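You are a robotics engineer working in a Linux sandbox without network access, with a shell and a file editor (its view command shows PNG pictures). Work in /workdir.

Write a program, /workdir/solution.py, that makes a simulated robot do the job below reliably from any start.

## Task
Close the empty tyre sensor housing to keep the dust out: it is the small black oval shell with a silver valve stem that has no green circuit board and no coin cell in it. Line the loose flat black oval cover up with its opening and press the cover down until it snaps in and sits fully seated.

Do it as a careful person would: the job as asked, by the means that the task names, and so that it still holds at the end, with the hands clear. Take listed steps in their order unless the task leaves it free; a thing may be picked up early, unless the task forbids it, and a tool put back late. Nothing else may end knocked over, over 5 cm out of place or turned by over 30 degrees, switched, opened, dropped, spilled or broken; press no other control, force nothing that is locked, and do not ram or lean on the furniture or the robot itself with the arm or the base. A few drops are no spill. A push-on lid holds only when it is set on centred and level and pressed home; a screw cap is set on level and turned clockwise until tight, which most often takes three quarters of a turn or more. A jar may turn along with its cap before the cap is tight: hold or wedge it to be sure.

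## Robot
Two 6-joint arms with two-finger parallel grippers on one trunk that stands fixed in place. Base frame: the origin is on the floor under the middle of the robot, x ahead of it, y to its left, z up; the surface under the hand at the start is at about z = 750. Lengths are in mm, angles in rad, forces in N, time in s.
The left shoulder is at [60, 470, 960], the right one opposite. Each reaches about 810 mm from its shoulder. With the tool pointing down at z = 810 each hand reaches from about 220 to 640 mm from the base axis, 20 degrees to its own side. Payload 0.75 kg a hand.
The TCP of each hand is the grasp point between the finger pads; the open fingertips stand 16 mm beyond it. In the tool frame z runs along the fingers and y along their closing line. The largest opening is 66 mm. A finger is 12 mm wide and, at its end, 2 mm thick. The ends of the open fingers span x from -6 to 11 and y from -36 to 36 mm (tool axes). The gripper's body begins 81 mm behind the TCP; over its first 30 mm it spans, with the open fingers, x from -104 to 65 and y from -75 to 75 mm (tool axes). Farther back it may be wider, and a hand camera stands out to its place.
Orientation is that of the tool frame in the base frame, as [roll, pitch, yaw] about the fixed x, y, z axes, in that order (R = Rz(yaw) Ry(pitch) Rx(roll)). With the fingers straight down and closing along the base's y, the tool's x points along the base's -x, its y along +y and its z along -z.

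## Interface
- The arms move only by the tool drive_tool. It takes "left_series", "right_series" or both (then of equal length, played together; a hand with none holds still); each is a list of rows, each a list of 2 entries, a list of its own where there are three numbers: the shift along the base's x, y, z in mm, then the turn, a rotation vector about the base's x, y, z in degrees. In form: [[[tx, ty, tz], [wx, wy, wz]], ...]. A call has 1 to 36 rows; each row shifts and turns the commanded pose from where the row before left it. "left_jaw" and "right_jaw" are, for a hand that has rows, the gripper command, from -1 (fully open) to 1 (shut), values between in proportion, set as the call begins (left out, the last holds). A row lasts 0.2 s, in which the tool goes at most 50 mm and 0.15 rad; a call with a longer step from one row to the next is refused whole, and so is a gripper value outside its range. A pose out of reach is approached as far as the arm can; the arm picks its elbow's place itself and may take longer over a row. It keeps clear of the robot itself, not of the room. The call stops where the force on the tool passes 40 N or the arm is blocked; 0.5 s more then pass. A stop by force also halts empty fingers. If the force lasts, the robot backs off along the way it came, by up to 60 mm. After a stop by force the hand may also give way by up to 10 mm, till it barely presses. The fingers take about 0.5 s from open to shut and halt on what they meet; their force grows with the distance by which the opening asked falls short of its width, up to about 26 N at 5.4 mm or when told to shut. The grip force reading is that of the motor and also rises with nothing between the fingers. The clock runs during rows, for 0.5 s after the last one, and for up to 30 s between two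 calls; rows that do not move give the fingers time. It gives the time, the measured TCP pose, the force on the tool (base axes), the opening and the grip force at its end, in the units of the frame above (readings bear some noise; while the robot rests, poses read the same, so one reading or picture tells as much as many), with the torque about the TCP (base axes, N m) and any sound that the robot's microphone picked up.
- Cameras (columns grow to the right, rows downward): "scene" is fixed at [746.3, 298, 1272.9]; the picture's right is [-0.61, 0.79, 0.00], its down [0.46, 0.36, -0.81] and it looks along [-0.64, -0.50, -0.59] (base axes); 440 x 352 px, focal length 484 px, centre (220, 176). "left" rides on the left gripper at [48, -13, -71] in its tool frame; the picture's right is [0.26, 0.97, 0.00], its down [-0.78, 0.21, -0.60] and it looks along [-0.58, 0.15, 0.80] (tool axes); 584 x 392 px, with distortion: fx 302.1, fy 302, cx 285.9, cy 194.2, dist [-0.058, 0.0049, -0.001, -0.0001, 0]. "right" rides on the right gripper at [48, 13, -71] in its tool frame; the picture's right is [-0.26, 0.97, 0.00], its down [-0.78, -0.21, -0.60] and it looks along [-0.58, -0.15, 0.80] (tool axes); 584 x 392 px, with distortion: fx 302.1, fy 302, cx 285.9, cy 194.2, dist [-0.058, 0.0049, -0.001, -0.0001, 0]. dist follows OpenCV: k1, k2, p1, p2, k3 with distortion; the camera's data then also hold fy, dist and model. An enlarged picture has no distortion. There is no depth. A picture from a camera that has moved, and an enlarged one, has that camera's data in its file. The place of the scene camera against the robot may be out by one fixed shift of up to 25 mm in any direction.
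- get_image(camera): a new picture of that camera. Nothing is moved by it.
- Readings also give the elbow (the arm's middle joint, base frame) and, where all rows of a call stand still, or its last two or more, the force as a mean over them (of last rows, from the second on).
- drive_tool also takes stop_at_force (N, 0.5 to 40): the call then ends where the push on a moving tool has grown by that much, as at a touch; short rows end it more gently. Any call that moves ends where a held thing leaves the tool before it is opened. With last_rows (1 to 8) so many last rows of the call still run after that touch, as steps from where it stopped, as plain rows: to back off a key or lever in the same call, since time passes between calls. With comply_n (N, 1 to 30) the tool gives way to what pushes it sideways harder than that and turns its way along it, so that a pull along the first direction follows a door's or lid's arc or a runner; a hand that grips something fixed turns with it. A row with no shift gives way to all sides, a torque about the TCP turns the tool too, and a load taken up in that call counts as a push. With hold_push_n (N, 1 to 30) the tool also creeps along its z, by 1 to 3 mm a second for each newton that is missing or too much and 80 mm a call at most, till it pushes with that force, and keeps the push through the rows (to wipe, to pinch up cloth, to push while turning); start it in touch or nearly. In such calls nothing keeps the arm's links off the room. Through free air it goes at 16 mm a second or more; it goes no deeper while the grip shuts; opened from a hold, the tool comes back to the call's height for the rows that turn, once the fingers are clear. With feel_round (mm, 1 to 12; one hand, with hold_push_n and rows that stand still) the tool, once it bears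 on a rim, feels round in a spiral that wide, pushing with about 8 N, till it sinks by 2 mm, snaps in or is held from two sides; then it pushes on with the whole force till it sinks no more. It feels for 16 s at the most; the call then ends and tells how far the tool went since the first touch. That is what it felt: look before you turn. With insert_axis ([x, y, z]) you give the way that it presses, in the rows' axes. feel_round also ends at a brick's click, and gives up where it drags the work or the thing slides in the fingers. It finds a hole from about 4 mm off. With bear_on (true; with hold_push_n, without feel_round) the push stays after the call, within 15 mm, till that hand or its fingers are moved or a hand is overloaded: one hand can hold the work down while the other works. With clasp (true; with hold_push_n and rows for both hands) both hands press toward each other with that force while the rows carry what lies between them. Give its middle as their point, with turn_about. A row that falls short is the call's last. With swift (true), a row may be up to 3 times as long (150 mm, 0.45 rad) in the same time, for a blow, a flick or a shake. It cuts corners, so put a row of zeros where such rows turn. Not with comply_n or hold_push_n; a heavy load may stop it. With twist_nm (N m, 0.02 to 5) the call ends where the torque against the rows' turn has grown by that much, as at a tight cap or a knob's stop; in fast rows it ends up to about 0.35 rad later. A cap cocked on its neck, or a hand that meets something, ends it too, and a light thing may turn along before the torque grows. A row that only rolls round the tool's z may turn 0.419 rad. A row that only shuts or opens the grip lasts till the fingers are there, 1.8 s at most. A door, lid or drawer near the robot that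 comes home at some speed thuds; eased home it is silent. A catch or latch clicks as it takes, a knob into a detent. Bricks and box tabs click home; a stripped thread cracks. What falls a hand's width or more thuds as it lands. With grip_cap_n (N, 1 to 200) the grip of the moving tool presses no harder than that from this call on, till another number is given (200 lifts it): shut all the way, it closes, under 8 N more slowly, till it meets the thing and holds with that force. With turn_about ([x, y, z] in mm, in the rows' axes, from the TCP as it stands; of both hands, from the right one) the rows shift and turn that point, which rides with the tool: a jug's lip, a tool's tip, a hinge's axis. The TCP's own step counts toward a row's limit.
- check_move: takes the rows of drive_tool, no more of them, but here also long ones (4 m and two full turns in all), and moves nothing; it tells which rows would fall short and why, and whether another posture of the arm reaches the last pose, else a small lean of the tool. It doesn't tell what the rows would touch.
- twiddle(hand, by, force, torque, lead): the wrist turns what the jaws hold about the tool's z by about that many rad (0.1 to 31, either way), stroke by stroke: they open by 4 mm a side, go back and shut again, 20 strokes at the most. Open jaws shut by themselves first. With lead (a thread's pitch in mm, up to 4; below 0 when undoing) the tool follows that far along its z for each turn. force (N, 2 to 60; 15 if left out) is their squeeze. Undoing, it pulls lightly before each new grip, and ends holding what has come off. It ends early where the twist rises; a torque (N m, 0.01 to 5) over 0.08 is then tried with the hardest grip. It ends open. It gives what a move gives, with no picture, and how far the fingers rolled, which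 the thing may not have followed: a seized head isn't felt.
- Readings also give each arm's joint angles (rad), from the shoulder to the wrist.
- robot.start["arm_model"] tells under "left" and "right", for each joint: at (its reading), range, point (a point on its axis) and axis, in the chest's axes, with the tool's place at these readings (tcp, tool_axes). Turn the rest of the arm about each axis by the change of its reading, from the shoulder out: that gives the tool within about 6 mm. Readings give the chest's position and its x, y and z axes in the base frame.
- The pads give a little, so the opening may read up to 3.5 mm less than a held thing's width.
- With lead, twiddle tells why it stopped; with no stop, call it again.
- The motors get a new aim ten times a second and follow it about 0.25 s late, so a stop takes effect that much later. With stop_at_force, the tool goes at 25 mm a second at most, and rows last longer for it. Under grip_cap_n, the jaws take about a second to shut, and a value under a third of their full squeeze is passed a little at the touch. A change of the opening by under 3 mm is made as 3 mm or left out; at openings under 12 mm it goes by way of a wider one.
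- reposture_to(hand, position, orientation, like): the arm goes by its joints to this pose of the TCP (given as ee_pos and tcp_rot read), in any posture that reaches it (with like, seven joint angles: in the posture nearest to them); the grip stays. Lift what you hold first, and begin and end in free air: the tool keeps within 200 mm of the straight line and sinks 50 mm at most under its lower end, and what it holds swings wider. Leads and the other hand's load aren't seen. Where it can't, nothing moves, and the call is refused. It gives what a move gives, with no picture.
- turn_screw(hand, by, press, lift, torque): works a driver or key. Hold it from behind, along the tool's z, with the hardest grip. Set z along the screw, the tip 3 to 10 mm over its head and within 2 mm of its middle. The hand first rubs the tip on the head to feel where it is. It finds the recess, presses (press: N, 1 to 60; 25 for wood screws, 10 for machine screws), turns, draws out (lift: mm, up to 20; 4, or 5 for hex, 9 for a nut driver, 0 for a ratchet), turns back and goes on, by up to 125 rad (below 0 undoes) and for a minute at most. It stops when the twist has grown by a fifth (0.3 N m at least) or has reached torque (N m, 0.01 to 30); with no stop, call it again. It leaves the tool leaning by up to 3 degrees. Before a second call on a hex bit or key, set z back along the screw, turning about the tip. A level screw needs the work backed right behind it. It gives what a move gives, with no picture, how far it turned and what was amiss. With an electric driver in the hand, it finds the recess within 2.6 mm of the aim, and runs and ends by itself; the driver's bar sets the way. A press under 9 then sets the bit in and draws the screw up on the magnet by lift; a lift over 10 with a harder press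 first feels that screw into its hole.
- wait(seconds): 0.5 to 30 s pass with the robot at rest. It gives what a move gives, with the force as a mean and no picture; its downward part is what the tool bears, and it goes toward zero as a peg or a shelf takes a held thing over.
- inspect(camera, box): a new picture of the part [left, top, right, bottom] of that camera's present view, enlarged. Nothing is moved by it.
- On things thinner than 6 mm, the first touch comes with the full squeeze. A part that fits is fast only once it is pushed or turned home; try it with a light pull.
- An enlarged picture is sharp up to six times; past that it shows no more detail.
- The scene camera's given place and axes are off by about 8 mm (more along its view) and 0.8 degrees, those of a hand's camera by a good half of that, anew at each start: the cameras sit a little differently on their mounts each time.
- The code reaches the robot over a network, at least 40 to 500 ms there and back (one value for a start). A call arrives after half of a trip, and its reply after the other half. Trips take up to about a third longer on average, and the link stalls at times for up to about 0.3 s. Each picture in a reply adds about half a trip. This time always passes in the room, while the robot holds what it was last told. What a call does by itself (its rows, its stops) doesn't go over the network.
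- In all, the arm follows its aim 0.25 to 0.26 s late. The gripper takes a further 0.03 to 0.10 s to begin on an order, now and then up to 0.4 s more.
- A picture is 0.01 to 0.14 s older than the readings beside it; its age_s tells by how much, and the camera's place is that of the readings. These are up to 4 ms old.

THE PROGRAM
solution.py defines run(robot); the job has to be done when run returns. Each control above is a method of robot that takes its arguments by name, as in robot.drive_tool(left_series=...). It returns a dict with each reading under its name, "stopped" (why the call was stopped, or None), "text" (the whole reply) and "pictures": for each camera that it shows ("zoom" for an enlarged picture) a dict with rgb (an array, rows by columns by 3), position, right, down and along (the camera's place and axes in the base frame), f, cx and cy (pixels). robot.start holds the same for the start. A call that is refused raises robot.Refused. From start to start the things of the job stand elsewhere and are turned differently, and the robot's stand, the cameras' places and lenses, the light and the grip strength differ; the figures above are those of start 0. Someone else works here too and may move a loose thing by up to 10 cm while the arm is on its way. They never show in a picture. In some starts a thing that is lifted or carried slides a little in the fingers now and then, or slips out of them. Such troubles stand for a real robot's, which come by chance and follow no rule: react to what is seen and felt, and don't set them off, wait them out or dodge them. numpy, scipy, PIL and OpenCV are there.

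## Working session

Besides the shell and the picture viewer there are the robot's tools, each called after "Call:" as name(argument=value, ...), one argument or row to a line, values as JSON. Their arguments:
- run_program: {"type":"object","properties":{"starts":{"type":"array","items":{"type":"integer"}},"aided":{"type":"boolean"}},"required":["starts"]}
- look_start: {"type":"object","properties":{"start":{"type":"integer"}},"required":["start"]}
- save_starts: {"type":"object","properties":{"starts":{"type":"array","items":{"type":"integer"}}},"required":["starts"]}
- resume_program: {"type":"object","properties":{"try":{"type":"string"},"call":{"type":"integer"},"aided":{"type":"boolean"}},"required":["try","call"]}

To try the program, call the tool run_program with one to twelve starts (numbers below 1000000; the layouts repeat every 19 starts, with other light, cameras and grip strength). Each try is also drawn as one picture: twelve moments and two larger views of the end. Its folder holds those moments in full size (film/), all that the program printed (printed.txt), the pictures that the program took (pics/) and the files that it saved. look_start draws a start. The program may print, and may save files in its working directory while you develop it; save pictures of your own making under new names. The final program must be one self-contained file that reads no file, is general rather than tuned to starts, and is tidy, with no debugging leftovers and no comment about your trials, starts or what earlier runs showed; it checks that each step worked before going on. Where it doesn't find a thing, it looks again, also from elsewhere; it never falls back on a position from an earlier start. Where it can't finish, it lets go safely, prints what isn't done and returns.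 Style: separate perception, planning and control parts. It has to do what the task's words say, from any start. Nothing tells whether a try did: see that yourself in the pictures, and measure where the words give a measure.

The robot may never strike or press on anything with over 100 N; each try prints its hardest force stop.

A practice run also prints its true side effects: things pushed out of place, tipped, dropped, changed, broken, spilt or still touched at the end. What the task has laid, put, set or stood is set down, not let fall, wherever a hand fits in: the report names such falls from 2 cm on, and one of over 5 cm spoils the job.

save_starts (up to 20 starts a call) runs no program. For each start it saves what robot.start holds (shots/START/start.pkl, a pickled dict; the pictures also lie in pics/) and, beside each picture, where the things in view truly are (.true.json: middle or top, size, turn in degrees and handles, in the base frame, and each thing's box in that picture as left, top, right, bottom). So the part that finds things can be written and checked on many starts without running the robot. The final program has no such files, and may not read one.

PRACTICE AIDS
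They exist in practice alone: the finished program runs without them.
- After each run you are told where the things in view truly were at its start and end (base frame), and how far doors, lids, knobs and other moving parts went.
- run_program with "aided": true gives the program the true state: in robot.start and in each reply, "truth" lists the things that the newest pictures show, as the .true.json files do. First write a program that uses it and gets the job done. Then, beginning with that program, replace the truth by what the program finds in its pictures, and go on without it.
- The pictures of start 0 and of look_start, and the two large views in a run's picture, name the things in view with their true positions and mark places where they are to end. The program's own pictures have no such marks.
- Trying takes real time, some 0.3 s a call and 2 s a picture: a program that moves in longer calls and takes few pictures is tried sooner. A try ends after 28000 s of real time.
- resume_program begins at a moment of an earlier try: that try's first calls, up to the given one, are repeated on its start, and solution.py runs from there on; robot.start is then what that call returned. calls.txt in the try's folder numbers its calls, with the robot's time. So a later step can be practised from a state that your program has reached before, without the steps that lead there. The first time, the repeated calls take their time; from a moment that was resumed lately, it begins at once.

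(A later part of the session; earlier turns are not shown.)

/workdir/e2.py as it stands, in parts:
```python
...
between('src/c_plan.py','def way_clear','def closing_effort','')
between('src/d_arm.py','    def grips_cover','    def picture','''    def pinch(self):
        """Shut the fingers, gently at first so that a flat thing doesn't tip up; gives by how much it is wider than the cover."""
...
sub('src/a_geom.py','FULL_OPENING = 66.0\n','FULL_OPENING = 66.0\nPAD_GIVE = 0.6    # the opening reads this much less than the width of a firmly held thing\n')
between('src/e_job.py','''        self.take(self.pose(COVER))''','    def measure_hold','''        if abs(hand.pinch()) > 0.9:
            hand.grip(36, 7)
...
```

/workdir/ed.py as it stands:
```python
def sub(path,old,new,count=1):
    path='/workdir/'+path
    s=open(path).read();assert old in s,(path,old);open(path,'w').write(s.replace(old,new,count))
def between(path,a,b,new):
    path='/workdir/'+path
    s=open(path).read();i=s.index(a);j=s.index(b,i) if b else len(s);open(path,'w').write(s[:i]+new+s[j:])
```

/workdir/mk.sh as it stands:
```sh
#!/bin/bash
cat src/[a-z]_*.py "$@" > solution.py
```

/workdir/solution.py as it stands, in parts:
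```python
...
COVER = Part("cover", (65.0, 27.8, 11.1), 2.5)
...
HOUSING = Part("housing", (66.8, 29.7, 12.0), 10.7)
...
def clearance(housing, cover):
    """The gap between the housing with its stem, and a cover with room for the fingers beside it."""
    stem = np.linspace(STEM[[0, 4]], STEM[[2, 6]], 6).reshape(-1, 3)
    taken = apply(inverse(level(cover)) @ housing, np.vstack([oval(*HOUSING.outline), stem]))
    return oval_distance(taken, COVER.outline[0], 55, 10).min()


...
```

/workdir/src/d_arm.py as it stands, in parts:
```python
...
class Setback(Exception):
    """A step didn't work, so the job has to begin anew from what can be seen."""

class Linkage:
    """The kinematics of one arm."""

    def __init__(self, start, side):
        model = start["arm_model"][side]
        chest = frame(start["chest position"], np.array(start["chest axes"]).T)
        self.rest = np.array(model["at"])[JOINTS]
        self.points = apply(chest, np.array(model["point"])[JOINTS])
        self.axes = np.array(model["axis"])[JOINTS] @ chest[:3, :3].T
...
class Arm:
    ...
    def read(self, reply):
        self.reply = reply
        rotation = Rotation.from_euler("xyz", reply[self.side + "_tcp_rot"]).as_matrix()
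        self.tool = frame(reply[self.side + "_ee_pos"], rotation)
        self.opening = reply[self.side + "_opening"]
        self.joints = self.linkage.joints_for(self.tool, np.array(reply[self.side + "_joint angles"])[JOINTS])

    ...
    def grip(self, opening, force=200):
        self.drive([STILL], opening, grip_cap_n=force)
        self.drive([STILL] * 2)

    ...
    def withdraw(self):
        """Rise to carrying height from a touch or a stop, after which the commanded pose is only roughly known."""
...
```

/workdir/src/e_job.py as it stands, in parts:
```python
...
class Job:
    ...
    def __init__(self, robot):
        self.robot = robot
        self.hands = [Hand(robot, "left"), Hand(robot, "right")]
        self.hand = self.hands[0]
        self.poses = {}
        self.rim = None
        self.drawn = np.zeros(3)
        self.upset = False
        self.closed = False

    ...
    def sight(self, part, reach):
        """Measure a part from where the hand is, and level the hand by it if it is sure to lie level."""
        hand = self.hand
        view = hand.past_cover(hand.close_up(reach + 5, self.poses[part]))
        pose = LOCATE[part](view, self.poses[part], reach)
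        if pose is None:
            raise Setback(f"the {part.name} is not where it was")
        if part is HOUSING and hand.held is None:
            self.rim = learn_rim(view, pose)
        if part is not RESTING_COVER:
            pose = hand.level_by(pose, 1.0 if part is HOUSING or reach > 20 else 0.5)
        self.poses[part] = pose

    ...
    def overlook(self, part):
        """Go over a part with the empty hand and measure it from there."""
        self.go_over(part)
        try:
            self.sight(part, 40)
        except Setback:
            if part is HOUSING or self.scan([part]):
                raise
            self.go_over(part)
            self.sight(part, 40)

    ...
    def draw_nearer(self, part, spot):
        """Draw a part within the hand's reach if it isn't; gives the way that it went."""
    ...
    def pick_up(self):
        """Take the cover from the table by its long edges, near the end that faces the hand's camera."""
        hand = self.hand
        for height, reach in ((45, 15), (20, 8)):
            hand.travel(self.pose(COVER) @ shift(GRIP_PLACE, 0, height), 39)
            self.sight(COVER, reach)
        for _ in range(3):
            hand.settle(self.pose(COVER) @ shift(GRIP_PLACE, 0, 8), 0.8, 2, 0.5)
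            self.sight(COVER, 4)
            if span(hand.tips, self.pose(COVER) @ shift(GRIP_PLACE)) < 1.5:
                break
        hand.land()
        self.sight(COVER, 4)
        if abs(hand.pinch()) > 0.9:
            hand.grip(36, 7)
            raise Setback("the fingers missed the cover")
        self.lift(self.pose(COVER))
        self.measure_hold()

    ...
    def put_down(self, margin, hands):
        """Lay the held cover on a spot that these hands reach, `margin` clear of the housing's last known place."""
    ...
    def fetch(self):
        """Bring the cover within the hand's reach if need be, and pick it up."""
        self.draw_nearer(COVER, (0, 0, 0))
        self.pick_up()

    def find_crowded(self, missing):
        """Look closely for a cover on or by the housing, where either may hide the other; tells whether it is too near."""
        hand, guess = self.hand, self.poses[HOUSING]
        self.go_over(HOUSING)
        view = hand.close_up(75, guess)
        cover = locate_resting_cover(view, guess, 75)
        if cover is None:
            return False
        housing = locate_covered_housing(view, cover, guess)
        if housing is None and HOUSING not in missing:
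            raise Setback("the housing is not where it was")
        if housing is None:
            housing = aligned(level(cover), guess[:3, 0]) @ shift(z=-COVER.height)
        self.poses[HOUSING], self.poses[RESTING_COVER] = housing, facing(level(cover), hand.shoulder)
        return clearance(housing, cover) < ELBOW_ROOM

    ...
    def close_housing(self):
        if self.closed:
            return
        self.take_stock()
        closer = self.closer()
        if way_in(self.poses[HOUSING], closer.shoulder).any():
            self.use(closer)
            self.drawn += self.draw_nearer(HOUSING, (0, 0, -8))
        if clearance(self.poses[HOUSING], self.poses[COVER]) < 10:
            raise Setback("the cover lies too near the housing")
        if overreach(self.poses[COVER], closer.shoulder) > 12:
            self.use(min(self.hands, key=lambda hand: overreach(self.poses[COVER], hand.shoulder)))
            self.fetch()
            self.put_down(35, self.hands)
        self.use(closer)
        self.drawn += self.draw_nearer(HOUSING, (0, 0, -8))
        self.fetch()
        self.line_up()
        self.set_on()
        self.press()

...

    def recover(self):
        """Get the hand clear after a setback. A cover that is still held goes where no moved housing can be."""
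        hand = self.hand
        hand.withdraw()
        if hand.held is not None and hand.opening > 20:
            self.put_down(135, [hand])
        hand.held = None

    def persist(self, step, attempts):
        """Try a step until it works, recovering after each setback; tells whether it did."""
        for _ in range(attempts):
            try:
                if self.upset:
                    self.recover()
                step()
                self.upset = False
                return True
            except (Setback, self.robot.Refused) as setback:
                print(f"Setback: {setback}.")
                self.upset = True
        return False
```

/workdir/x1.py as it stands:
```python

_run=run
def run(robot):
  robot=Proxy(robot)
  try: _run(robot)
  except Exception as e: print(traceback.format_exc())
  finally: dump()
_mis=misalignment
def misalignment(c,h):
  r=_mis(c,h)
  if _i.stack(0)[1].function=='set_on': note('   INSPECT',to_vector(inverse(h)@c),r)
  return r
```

Call:
run_program(
  starts=[101,5,22],
  aided=true,
)

```text
start 101: the program ran to its end; ended at 143 s after 107 calls; force stops 0; side effects: none; picture: runs/047_start101/film.png
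truly, at the start (base frame, mm): empty sensor housing middle [364.0, -33.0, 763.0], turned 93.0 degrees; spares box lid middle [620.0, 226.0, 898.0], turned to -0.0 degrees (shut 0.0, open 150.0); spares box middle [622.0, 234.0, 825.0], turned -21.0 degrees; sensor cover middle [400.0, 150.0, 751.0], turned -90.0 degrees; valve nut middle [351.0, -31.0, 764.0], turned to 0.0 degrees (shut 0.0, open 720.0); nail brush middle [490.0, 480.0, 767.0], turned -115.0 degrees; thread spool middle [664.0, 218.0, 774.0], turned -90.0 degrees; old coin cell middle [600.0, -106.0, 753.0], turned -77.0 degrees; sensor board middle [606.0, -131.0, 753.0], turned -77.0 degrees; sponge middle [565.0, 620.0, 766.0]; zip bag flap middle [626.0, -6.0, 752.0], turned to -0.0 degrees (shut 0.0, open 120.0); zip bag middle [637.0, -20.0, 753.0], turned -90.0 degrees; new coin cell middle [649.0, -35.0, 753.0], turned 28.0 degrees; zip bag flap middle [666.0, -107.0, 752.0], turned to -0.0 degrees (shut 0.0, open 120.0)
truly, at the end (base frame, mm): empty sensor housing middle [363.0, -34.0, 763.0], turned 93.0 degrees; nail brush middle [490.0, 480.0, 767.0], turned -115.0 degrees; bare sensor board middle [522.0, -497.0, 753.0], turned -95.0 degrees; tester button middle [550.0, -543.0, 774.0], slid to -0.0 (shut 0.0, open 2.0); spares box lid middle [620.0, 226.0, 898.0], turned to -0.0 degrees (shut 0.0, open 150.0); valve nut middle [350.0, -32.0, 764.0], turned to 0.0 degrees (shut 0.0, open 720.0); sensor cover middle [383.0, -33.0, 761.0], turned -87.0 degrees; spares box middle [622.0, 234.0, 825.0], turned -21.0 degrees; cell tester middle [600.0, -535.0, 764.0], turned -90.0 degrees; sponge middle [565.0, 620.0, 766.0]
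truly, parts that move: spares box lid turns from 0 (shut) to 150 (open) degrees: -0 at the start, -0 to -0 on the way, -0 at the end; valve nut turns from 0 (shut) to 720 (open) degrees: 0 at the start, 0 to 0 on the way, 0 at the end; zip bag flap turns from 0 (shut) to 120 (open) degrees: -0 at the start, -0 to -0 on the way, -0 at the end; zip bag flap turns from 0 (shut) to 120 (open) degrees: -0 at the start, -0 to -0 on the way, -0 at the end; lamp switch slides from 0 (shut) to 12 (open) mm: 12 at the start, 12 to 12 on the way, 12 at the end; tester button slides from 0 (shut) to 2 (open) mm: -0 at the start, -0 to -0 on the way, -0 at the end; valve nut turns from 0 (shut) to 720 (open) degrees: 0 at the start, 0 to 0 on the way, 0 at the end; zip bag flap turns from 0 (shut) to 120 (open) degrees: -0 at the start, -0 to -0 on the way, -0 at the end

start 5: the program ran to its end; ended at 92 s after 73 calls; force stops 0; side effects: none; picture: runs/047_start5/film.png
truly, at the start (base frame, mm): empty sensor housing middle [326.0, 21.0, 763.0], turned 22.0 degrees; valve nut middle [324.0, 34.0, 764.0], turned to 0.0 degrees (shut 0.0, open 720.0); sensor cover middle [450.0, 100.0, 751.0], turned -90.0 degrees; nail brush middle [540.0, 430.0, 767.0], turned -115.0 degrees; spares box lid middle [670.0, 176.0, 898.0], turned to -0.0 degrees (shut 0.0, open 150.0); spares box middle [672.0, 184.0, 825.0], turned -21.0 degrees; old coin cell middle [650.0, -156.0, 753.0], turned -77.0 degrees; sensor board middle [656.0, -181.0, 753.0], turned -77.0 degrees; zip bag flap middle [676.0, -56.0, 752.0], turned to -0.0 degrees (shut 0.0, open 120.0); zip bag middle [687.0, -70.0, 753.0], turned -90.0 degrees; sponge middle [615.0, 570.0, 766.0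]; new coin cell middle [699.0, -85.0, 753.0], turned 28.0 degrees
truly, at the end (base frame, mm): empty sensor housing middle [327.0, 19.0, 763.0], turned 22.0 degrees; nail brush middle [540.0, 430.0, 767.0], turned -115.0 degrees; valve nut middle [325.0, 32.0, 764.0], turned to -0.0 degrees (shut 0.0, open 720.0); bare sensor board middle [572.0, -547.0, 753.0], turned -95.0 degrees; sensor cover middle [334.0, 1.0, 761.0], turned 22.0 degrees; tester button middle [600.0, -593.0, 774.0], slid to -0.0 (shut 0.0, open 2.0)
truly, parts that move: valve nut turns from 0 (shut) to 720 (open) degrees: 0 at the start, 0 to 0 on the way, -0 at the end; spares box lid turns from 0 (shut) to 150 (open) degrees: -0 at the start, -0 to -0 on the way, -0 at the end; zip bag flap turns from 0 (shut) to 120 (open) degrees: -0 at the start, -0 to -0 on the way, -0 at the end; lamp switch slides from 0 (shut) to 12 (open) mm: 12 at the start, 12 to 12 on the way, 12 at the end; tester button slides from 0 (shut) to 2 (open) mm: -0 at the start, -0 to -0 on the way, -0 at the end; valve nut turns from 0 (shut) to 720 (open) degrees: 0 at the start, 0 to 0 on the way, 0 at the end; valve nut turns from 0 (shut) to 720 (open) degrees: 0 at the start, 0 to 0 on the way, 0 at the end; valve nut turns from 0 (shut) to 720 (open) degrees: 0 at the start, 0 to 0 on the way, 0 at the end

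start 22: the program ran to its end; ended at 136 s after 105 calls; force stops 0; side effects: none; picture: runs/047_start22/film.png
truly, at the start (base frame, mm): empty sensor housing middle [376.0, -116.0, 763.0], turned 152.0 degrees; sensor cover middle [400.0, 100.0, 751.0], turned -90.0 degrees; spares box lid middle [620.0, 176.0, 898.0], turned to -0.0 degrees (shut 0.0, open 150.0); valve nut middle [367.0, -126.0, 764.0], turned to 0.0 degrees (shut 0.0, open 720.0); spares box middle [622.0, 184.0, 825.0], turned -21.0 degrees; thread spool middle [664.0, 168.0, 774.0], turned -90.0 degrees; nail brush middle [490.0, 430.0, 767.0], turned -115.0 degrees; zip bag flap middle [626.0, -56.0, 752.0], turned to -0.0 degrees (shut 0.0, open 120.0); zip bag middle [637.0, -70.0, 753.0], turned -90.0 degrees; old coin cell middle [600.0, -156.0, 753.0], turned -77.0 degrees; old coin cell middle [696.0, -13.0, 755.0], turned -83.0 degrees; new coin cell middle [649.0, -85.0, 753.0], turned 28.0 degrees; sensor board middle [606.0, -181.0, 753.0], turned -77.0 degrees; open tyre sensor middle [716.0, -24.0, 763.0], turned -83.0 degrees; sensor board middle [699.0, -38.0, 755.0], turned -83.0 degrees; valve nut middle [730.0, -28.0, 765.0], turned to 0.0 degrees (shut 0.0, open 720.0)
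truly, at the end (base frame, mm): empty sensor housing middle [377.0, -115.0, 763.0], turned 153.0 degrees; lamp switch middle [283.0, 586.0, 786.0], slid to 12.0 (shut 0.0, open 12.0); nail brush middle [490.0, 430.0, 767.0], turned -115.0 degrees; valve nut middle [368.0, -125.0, 764.0], turned to 0.0 degrees (shut 0.0, open 720.0); sensor cover middle [386.0, -98.0, 761.0], turned 154.0 degrees; bare sensor board middle [522.0, -547.0, 753.0], turned -95.0 degrees; sponge middle [565.0, 570.0, 766.0]; spares box lid middle [620.0, 176.0, 898.0], turned to -0.0 degrees (shut 0.0, open 150.0); marker pen middle [490.0, 680.0, 759.0], turned -15.0 degrees; spares box middle [622.0, 184.0, 825.0], turned -21.0 degrees; cell tester middle [600.0, -585.0, 764.0], turned -90.0 degrees
truly, parts that move: spares box lid turns from 0 (shut) to 150 (open) degrees: -0 at the start, -0 to -0 on the way, -0 at the end; valve nut turns from 0 (shut) to 720 (open) degrees: 0 at the start, 0 to 0 on the way, 0 at the end; zip bag flap turns from 0 (shut) to 120 (open) degrees: -0 at the start, -0 to -0 on the way, -0 at the end; valve nut turns from 0 (shut) to 720 (open) degrees: 0 at the start, 0 to 0 on the way, 0 at the end; valve nut turns from 0 (shut) to 720 (open) degrees: 0 at the start, 0 to 0 on the way, 0 at the end; zip bag flap turns from 0 (shut) to 120 (open) degrees: -0 at the start, -0 to -0 on the way, -0 at the end; zip bag flap turns from 0 (shut) to 120 (open) degrees: -0 at the start, -0 to -0 on the way, -0 at the end; lamp switch slides from 0 (shut) to 12 (open) mm: 12 at the start, 12 to 12 on the way, 12 at the end
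```

```bash
cd /workdir && for s in 104 106 111; do echo == $s; grep -B7 -E "SETBACK the (cover sits|fingers)" runs/046_start$s/dbg.txt | grep -vE "^    (travel|withdraw)" | sed -E 's/np.float64//g; s/([0-9]\.[0-9]{2})[0-9]+/\1/g; s/ +/ /g' | cut -c1-170; done
```

```text
== 104
 touch moved [-0.12 -0.73 -8.19 -0.12 0.06 -0.05] z 749.81 [-1.1, -3.13, 8.77]
[14] c59 r pick_up<fetch<pers cove 0.99 rel [ -18.54 -0.12 1.92 0.31 -0.6 -179.82] abs [334.2 17.3 751.8] 89.6 [-0.1 -0.1]
 grip 0 -> 27.8 [-4.04 0.66 -0.09]
 grip 0 -> 27.2 [-0.24 0.11 -0.01]
 truth r cover [333.0, 14.0, 779.0] -89.0 30 [761.0, 797.0]
[15] c66 r measure_hold<pick_ cove 0.00 rel [-17.78 0. 2. 0. 0. 0. ] abs [330. 19.4 791.1] -89.9 [-0.1 0.5]
SETBACK the cover sits badly in the fingers
--
 touch moved [-0.72 -0.43 -8.49 -0.11 0.11 0.12] z 749.69 [2.49, 0.93, 8.93]
[35] c128 r pick_up<fetch<pers cove 0.98 rel [ -18.62 0.26 0.33 -1.46 0.33 -179.85] abs [ 333.1 -345.5 749.9] 90.2 [ 0.1 -0.7]
 grip 0 -> 35.2 [-1.67 -0.07 -0.31]
 grip 0 -> 34.9 [-0.1 0. 0. ]
 grip 0 -> 34.6 [-0.1 0. 0. ]
 grip 36 -> 34.6 [-0.1 0. 0. ]
SETBACK the fingers missed the cover
== 106
 touch moved [ 0.43 -0.23 -11.11 -0.13 -0.1 0.01] z 750.31 [0.06, -0.65, 8.87]
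[17] c54 l pick_up<fetch<pers cove 0.97 rel [-17.88 0.78 2.59 -0.13 0.25 -0.13] abs [398. 93. 752.9] 84.3 [0. 0.2]
 grip 0 -> 36.7 [-1.03 0. 0.2 ]
 grip 0 -> 36.7 [0. 0. 0.]
 grip 0 -> 36.7 [-0. -0.02 -0.01]
 grip 36 -> 36.7 [-0.1 0. 0. ]
SETBACK the fingers missed the cover
== 111
 truth r cover [372.0, -111.0, 792.0] -121.0 5 [787.0, 796.0]
[19] c75 r line_up<persist hous 47/56 rel [ 18.3 -0.83 -32.79 -4.73 3.72 178.86] abs [ 353.3 -146.2 758.6] 57.1 [ 1.8 -0.8]
 truth r cover [369.0, -118.0, 780.0] -120.0 4 [776.0, 784.0]
[20] slid True [0.0, 1.0]
 truth r cover [369.0, -118.0, 780.0] -121.0 4 [776.0, 784.0]
[21] c78 r measure_hold<line_ cove 0.74 rel [-16.66 -0.92 2.07 2.4 -10.19 -0.8 ] abs [ 366.3 -125.4 783.5] -122.9 [ 3.4 -6.3]
SETBACK the cover sits badly in the fingers
```

```bash
cd /workdir && python3 - <<'EOF'
from ed import *
sub('src/d_arm.py','''        for _ in range(3):
            self.grip(0, 7)
''','''        for force in (7, 7, 10, 14):
            self.grip(0, force)
''')
sub('src/d_arm.py','''class Linkage:''','''class Missing(Setback):
    """A part is not where it was last seen."""


class Linkage:''')
sub('src/e_job.py','raise Setback(f"the {part.name} is not where it was")','raise Missing(f"the {part.name} is not where it was")')
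sub('src/e_job.py','raise Setback("the housing is not where it was")','raise Missing("the housing is not where it was")')
sub('src/e_job.py','''        except Setback:
            if part is HOUSING or''','''        except Missing:
            if part is HOUSING or''')
sub('src/e_job.py','''        self.draw_nearer(COVER, (0, 0, 0))
        self.pick_up()
''','''        self.draw_nearer(COVER, (0, 0, 0))
        if clearance(self.poses[HOUSING], self.poses[COVER]) < 5:
            raise Setback("the cover lies too near the housing")
        self.pick_up()
''')
sub('src/e_job.py','''        if clearance(self.poses[HOUSING], self.poses[COVER]) < 10:
            raise Setback("the cover lies too near the housing")
''','')
sub('src/e_job.py','        self.upset = False\n        self.closed','        self.setback = None\n        self.closed')
between('src/e_job.py','    def recover(self):',None,'''    def recover(self):
        """Get the hand clear after a setback, and lay a cover that is still held where the housing can't be."""
        hand = self.hand
        hand.withdraw()
        if hand.held is not None and hand.opening > 20:
            self.put_down(135 if isinstance(self.setback, Missing) else 45, [hand])
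        hand.held = self.setback = None

    def persist(self, step, attempts):
        """Try a step until it works, recovering after each setback; tells whether it did."""
        for _ in range(attempts):
            try:
                if self.setback is not None:
                    self.recover()
                step()
                return True
            except (Setback, self.robot.Refused) as setback:
                print(f"Setback: {setback}.")
                self.setback = setback
        return False
''')
EOF
./mk.sh xlib.py x1.py && python3 -c "import ast;ast.parse(open('solution.py').read())"
```

```text
(no output)
```

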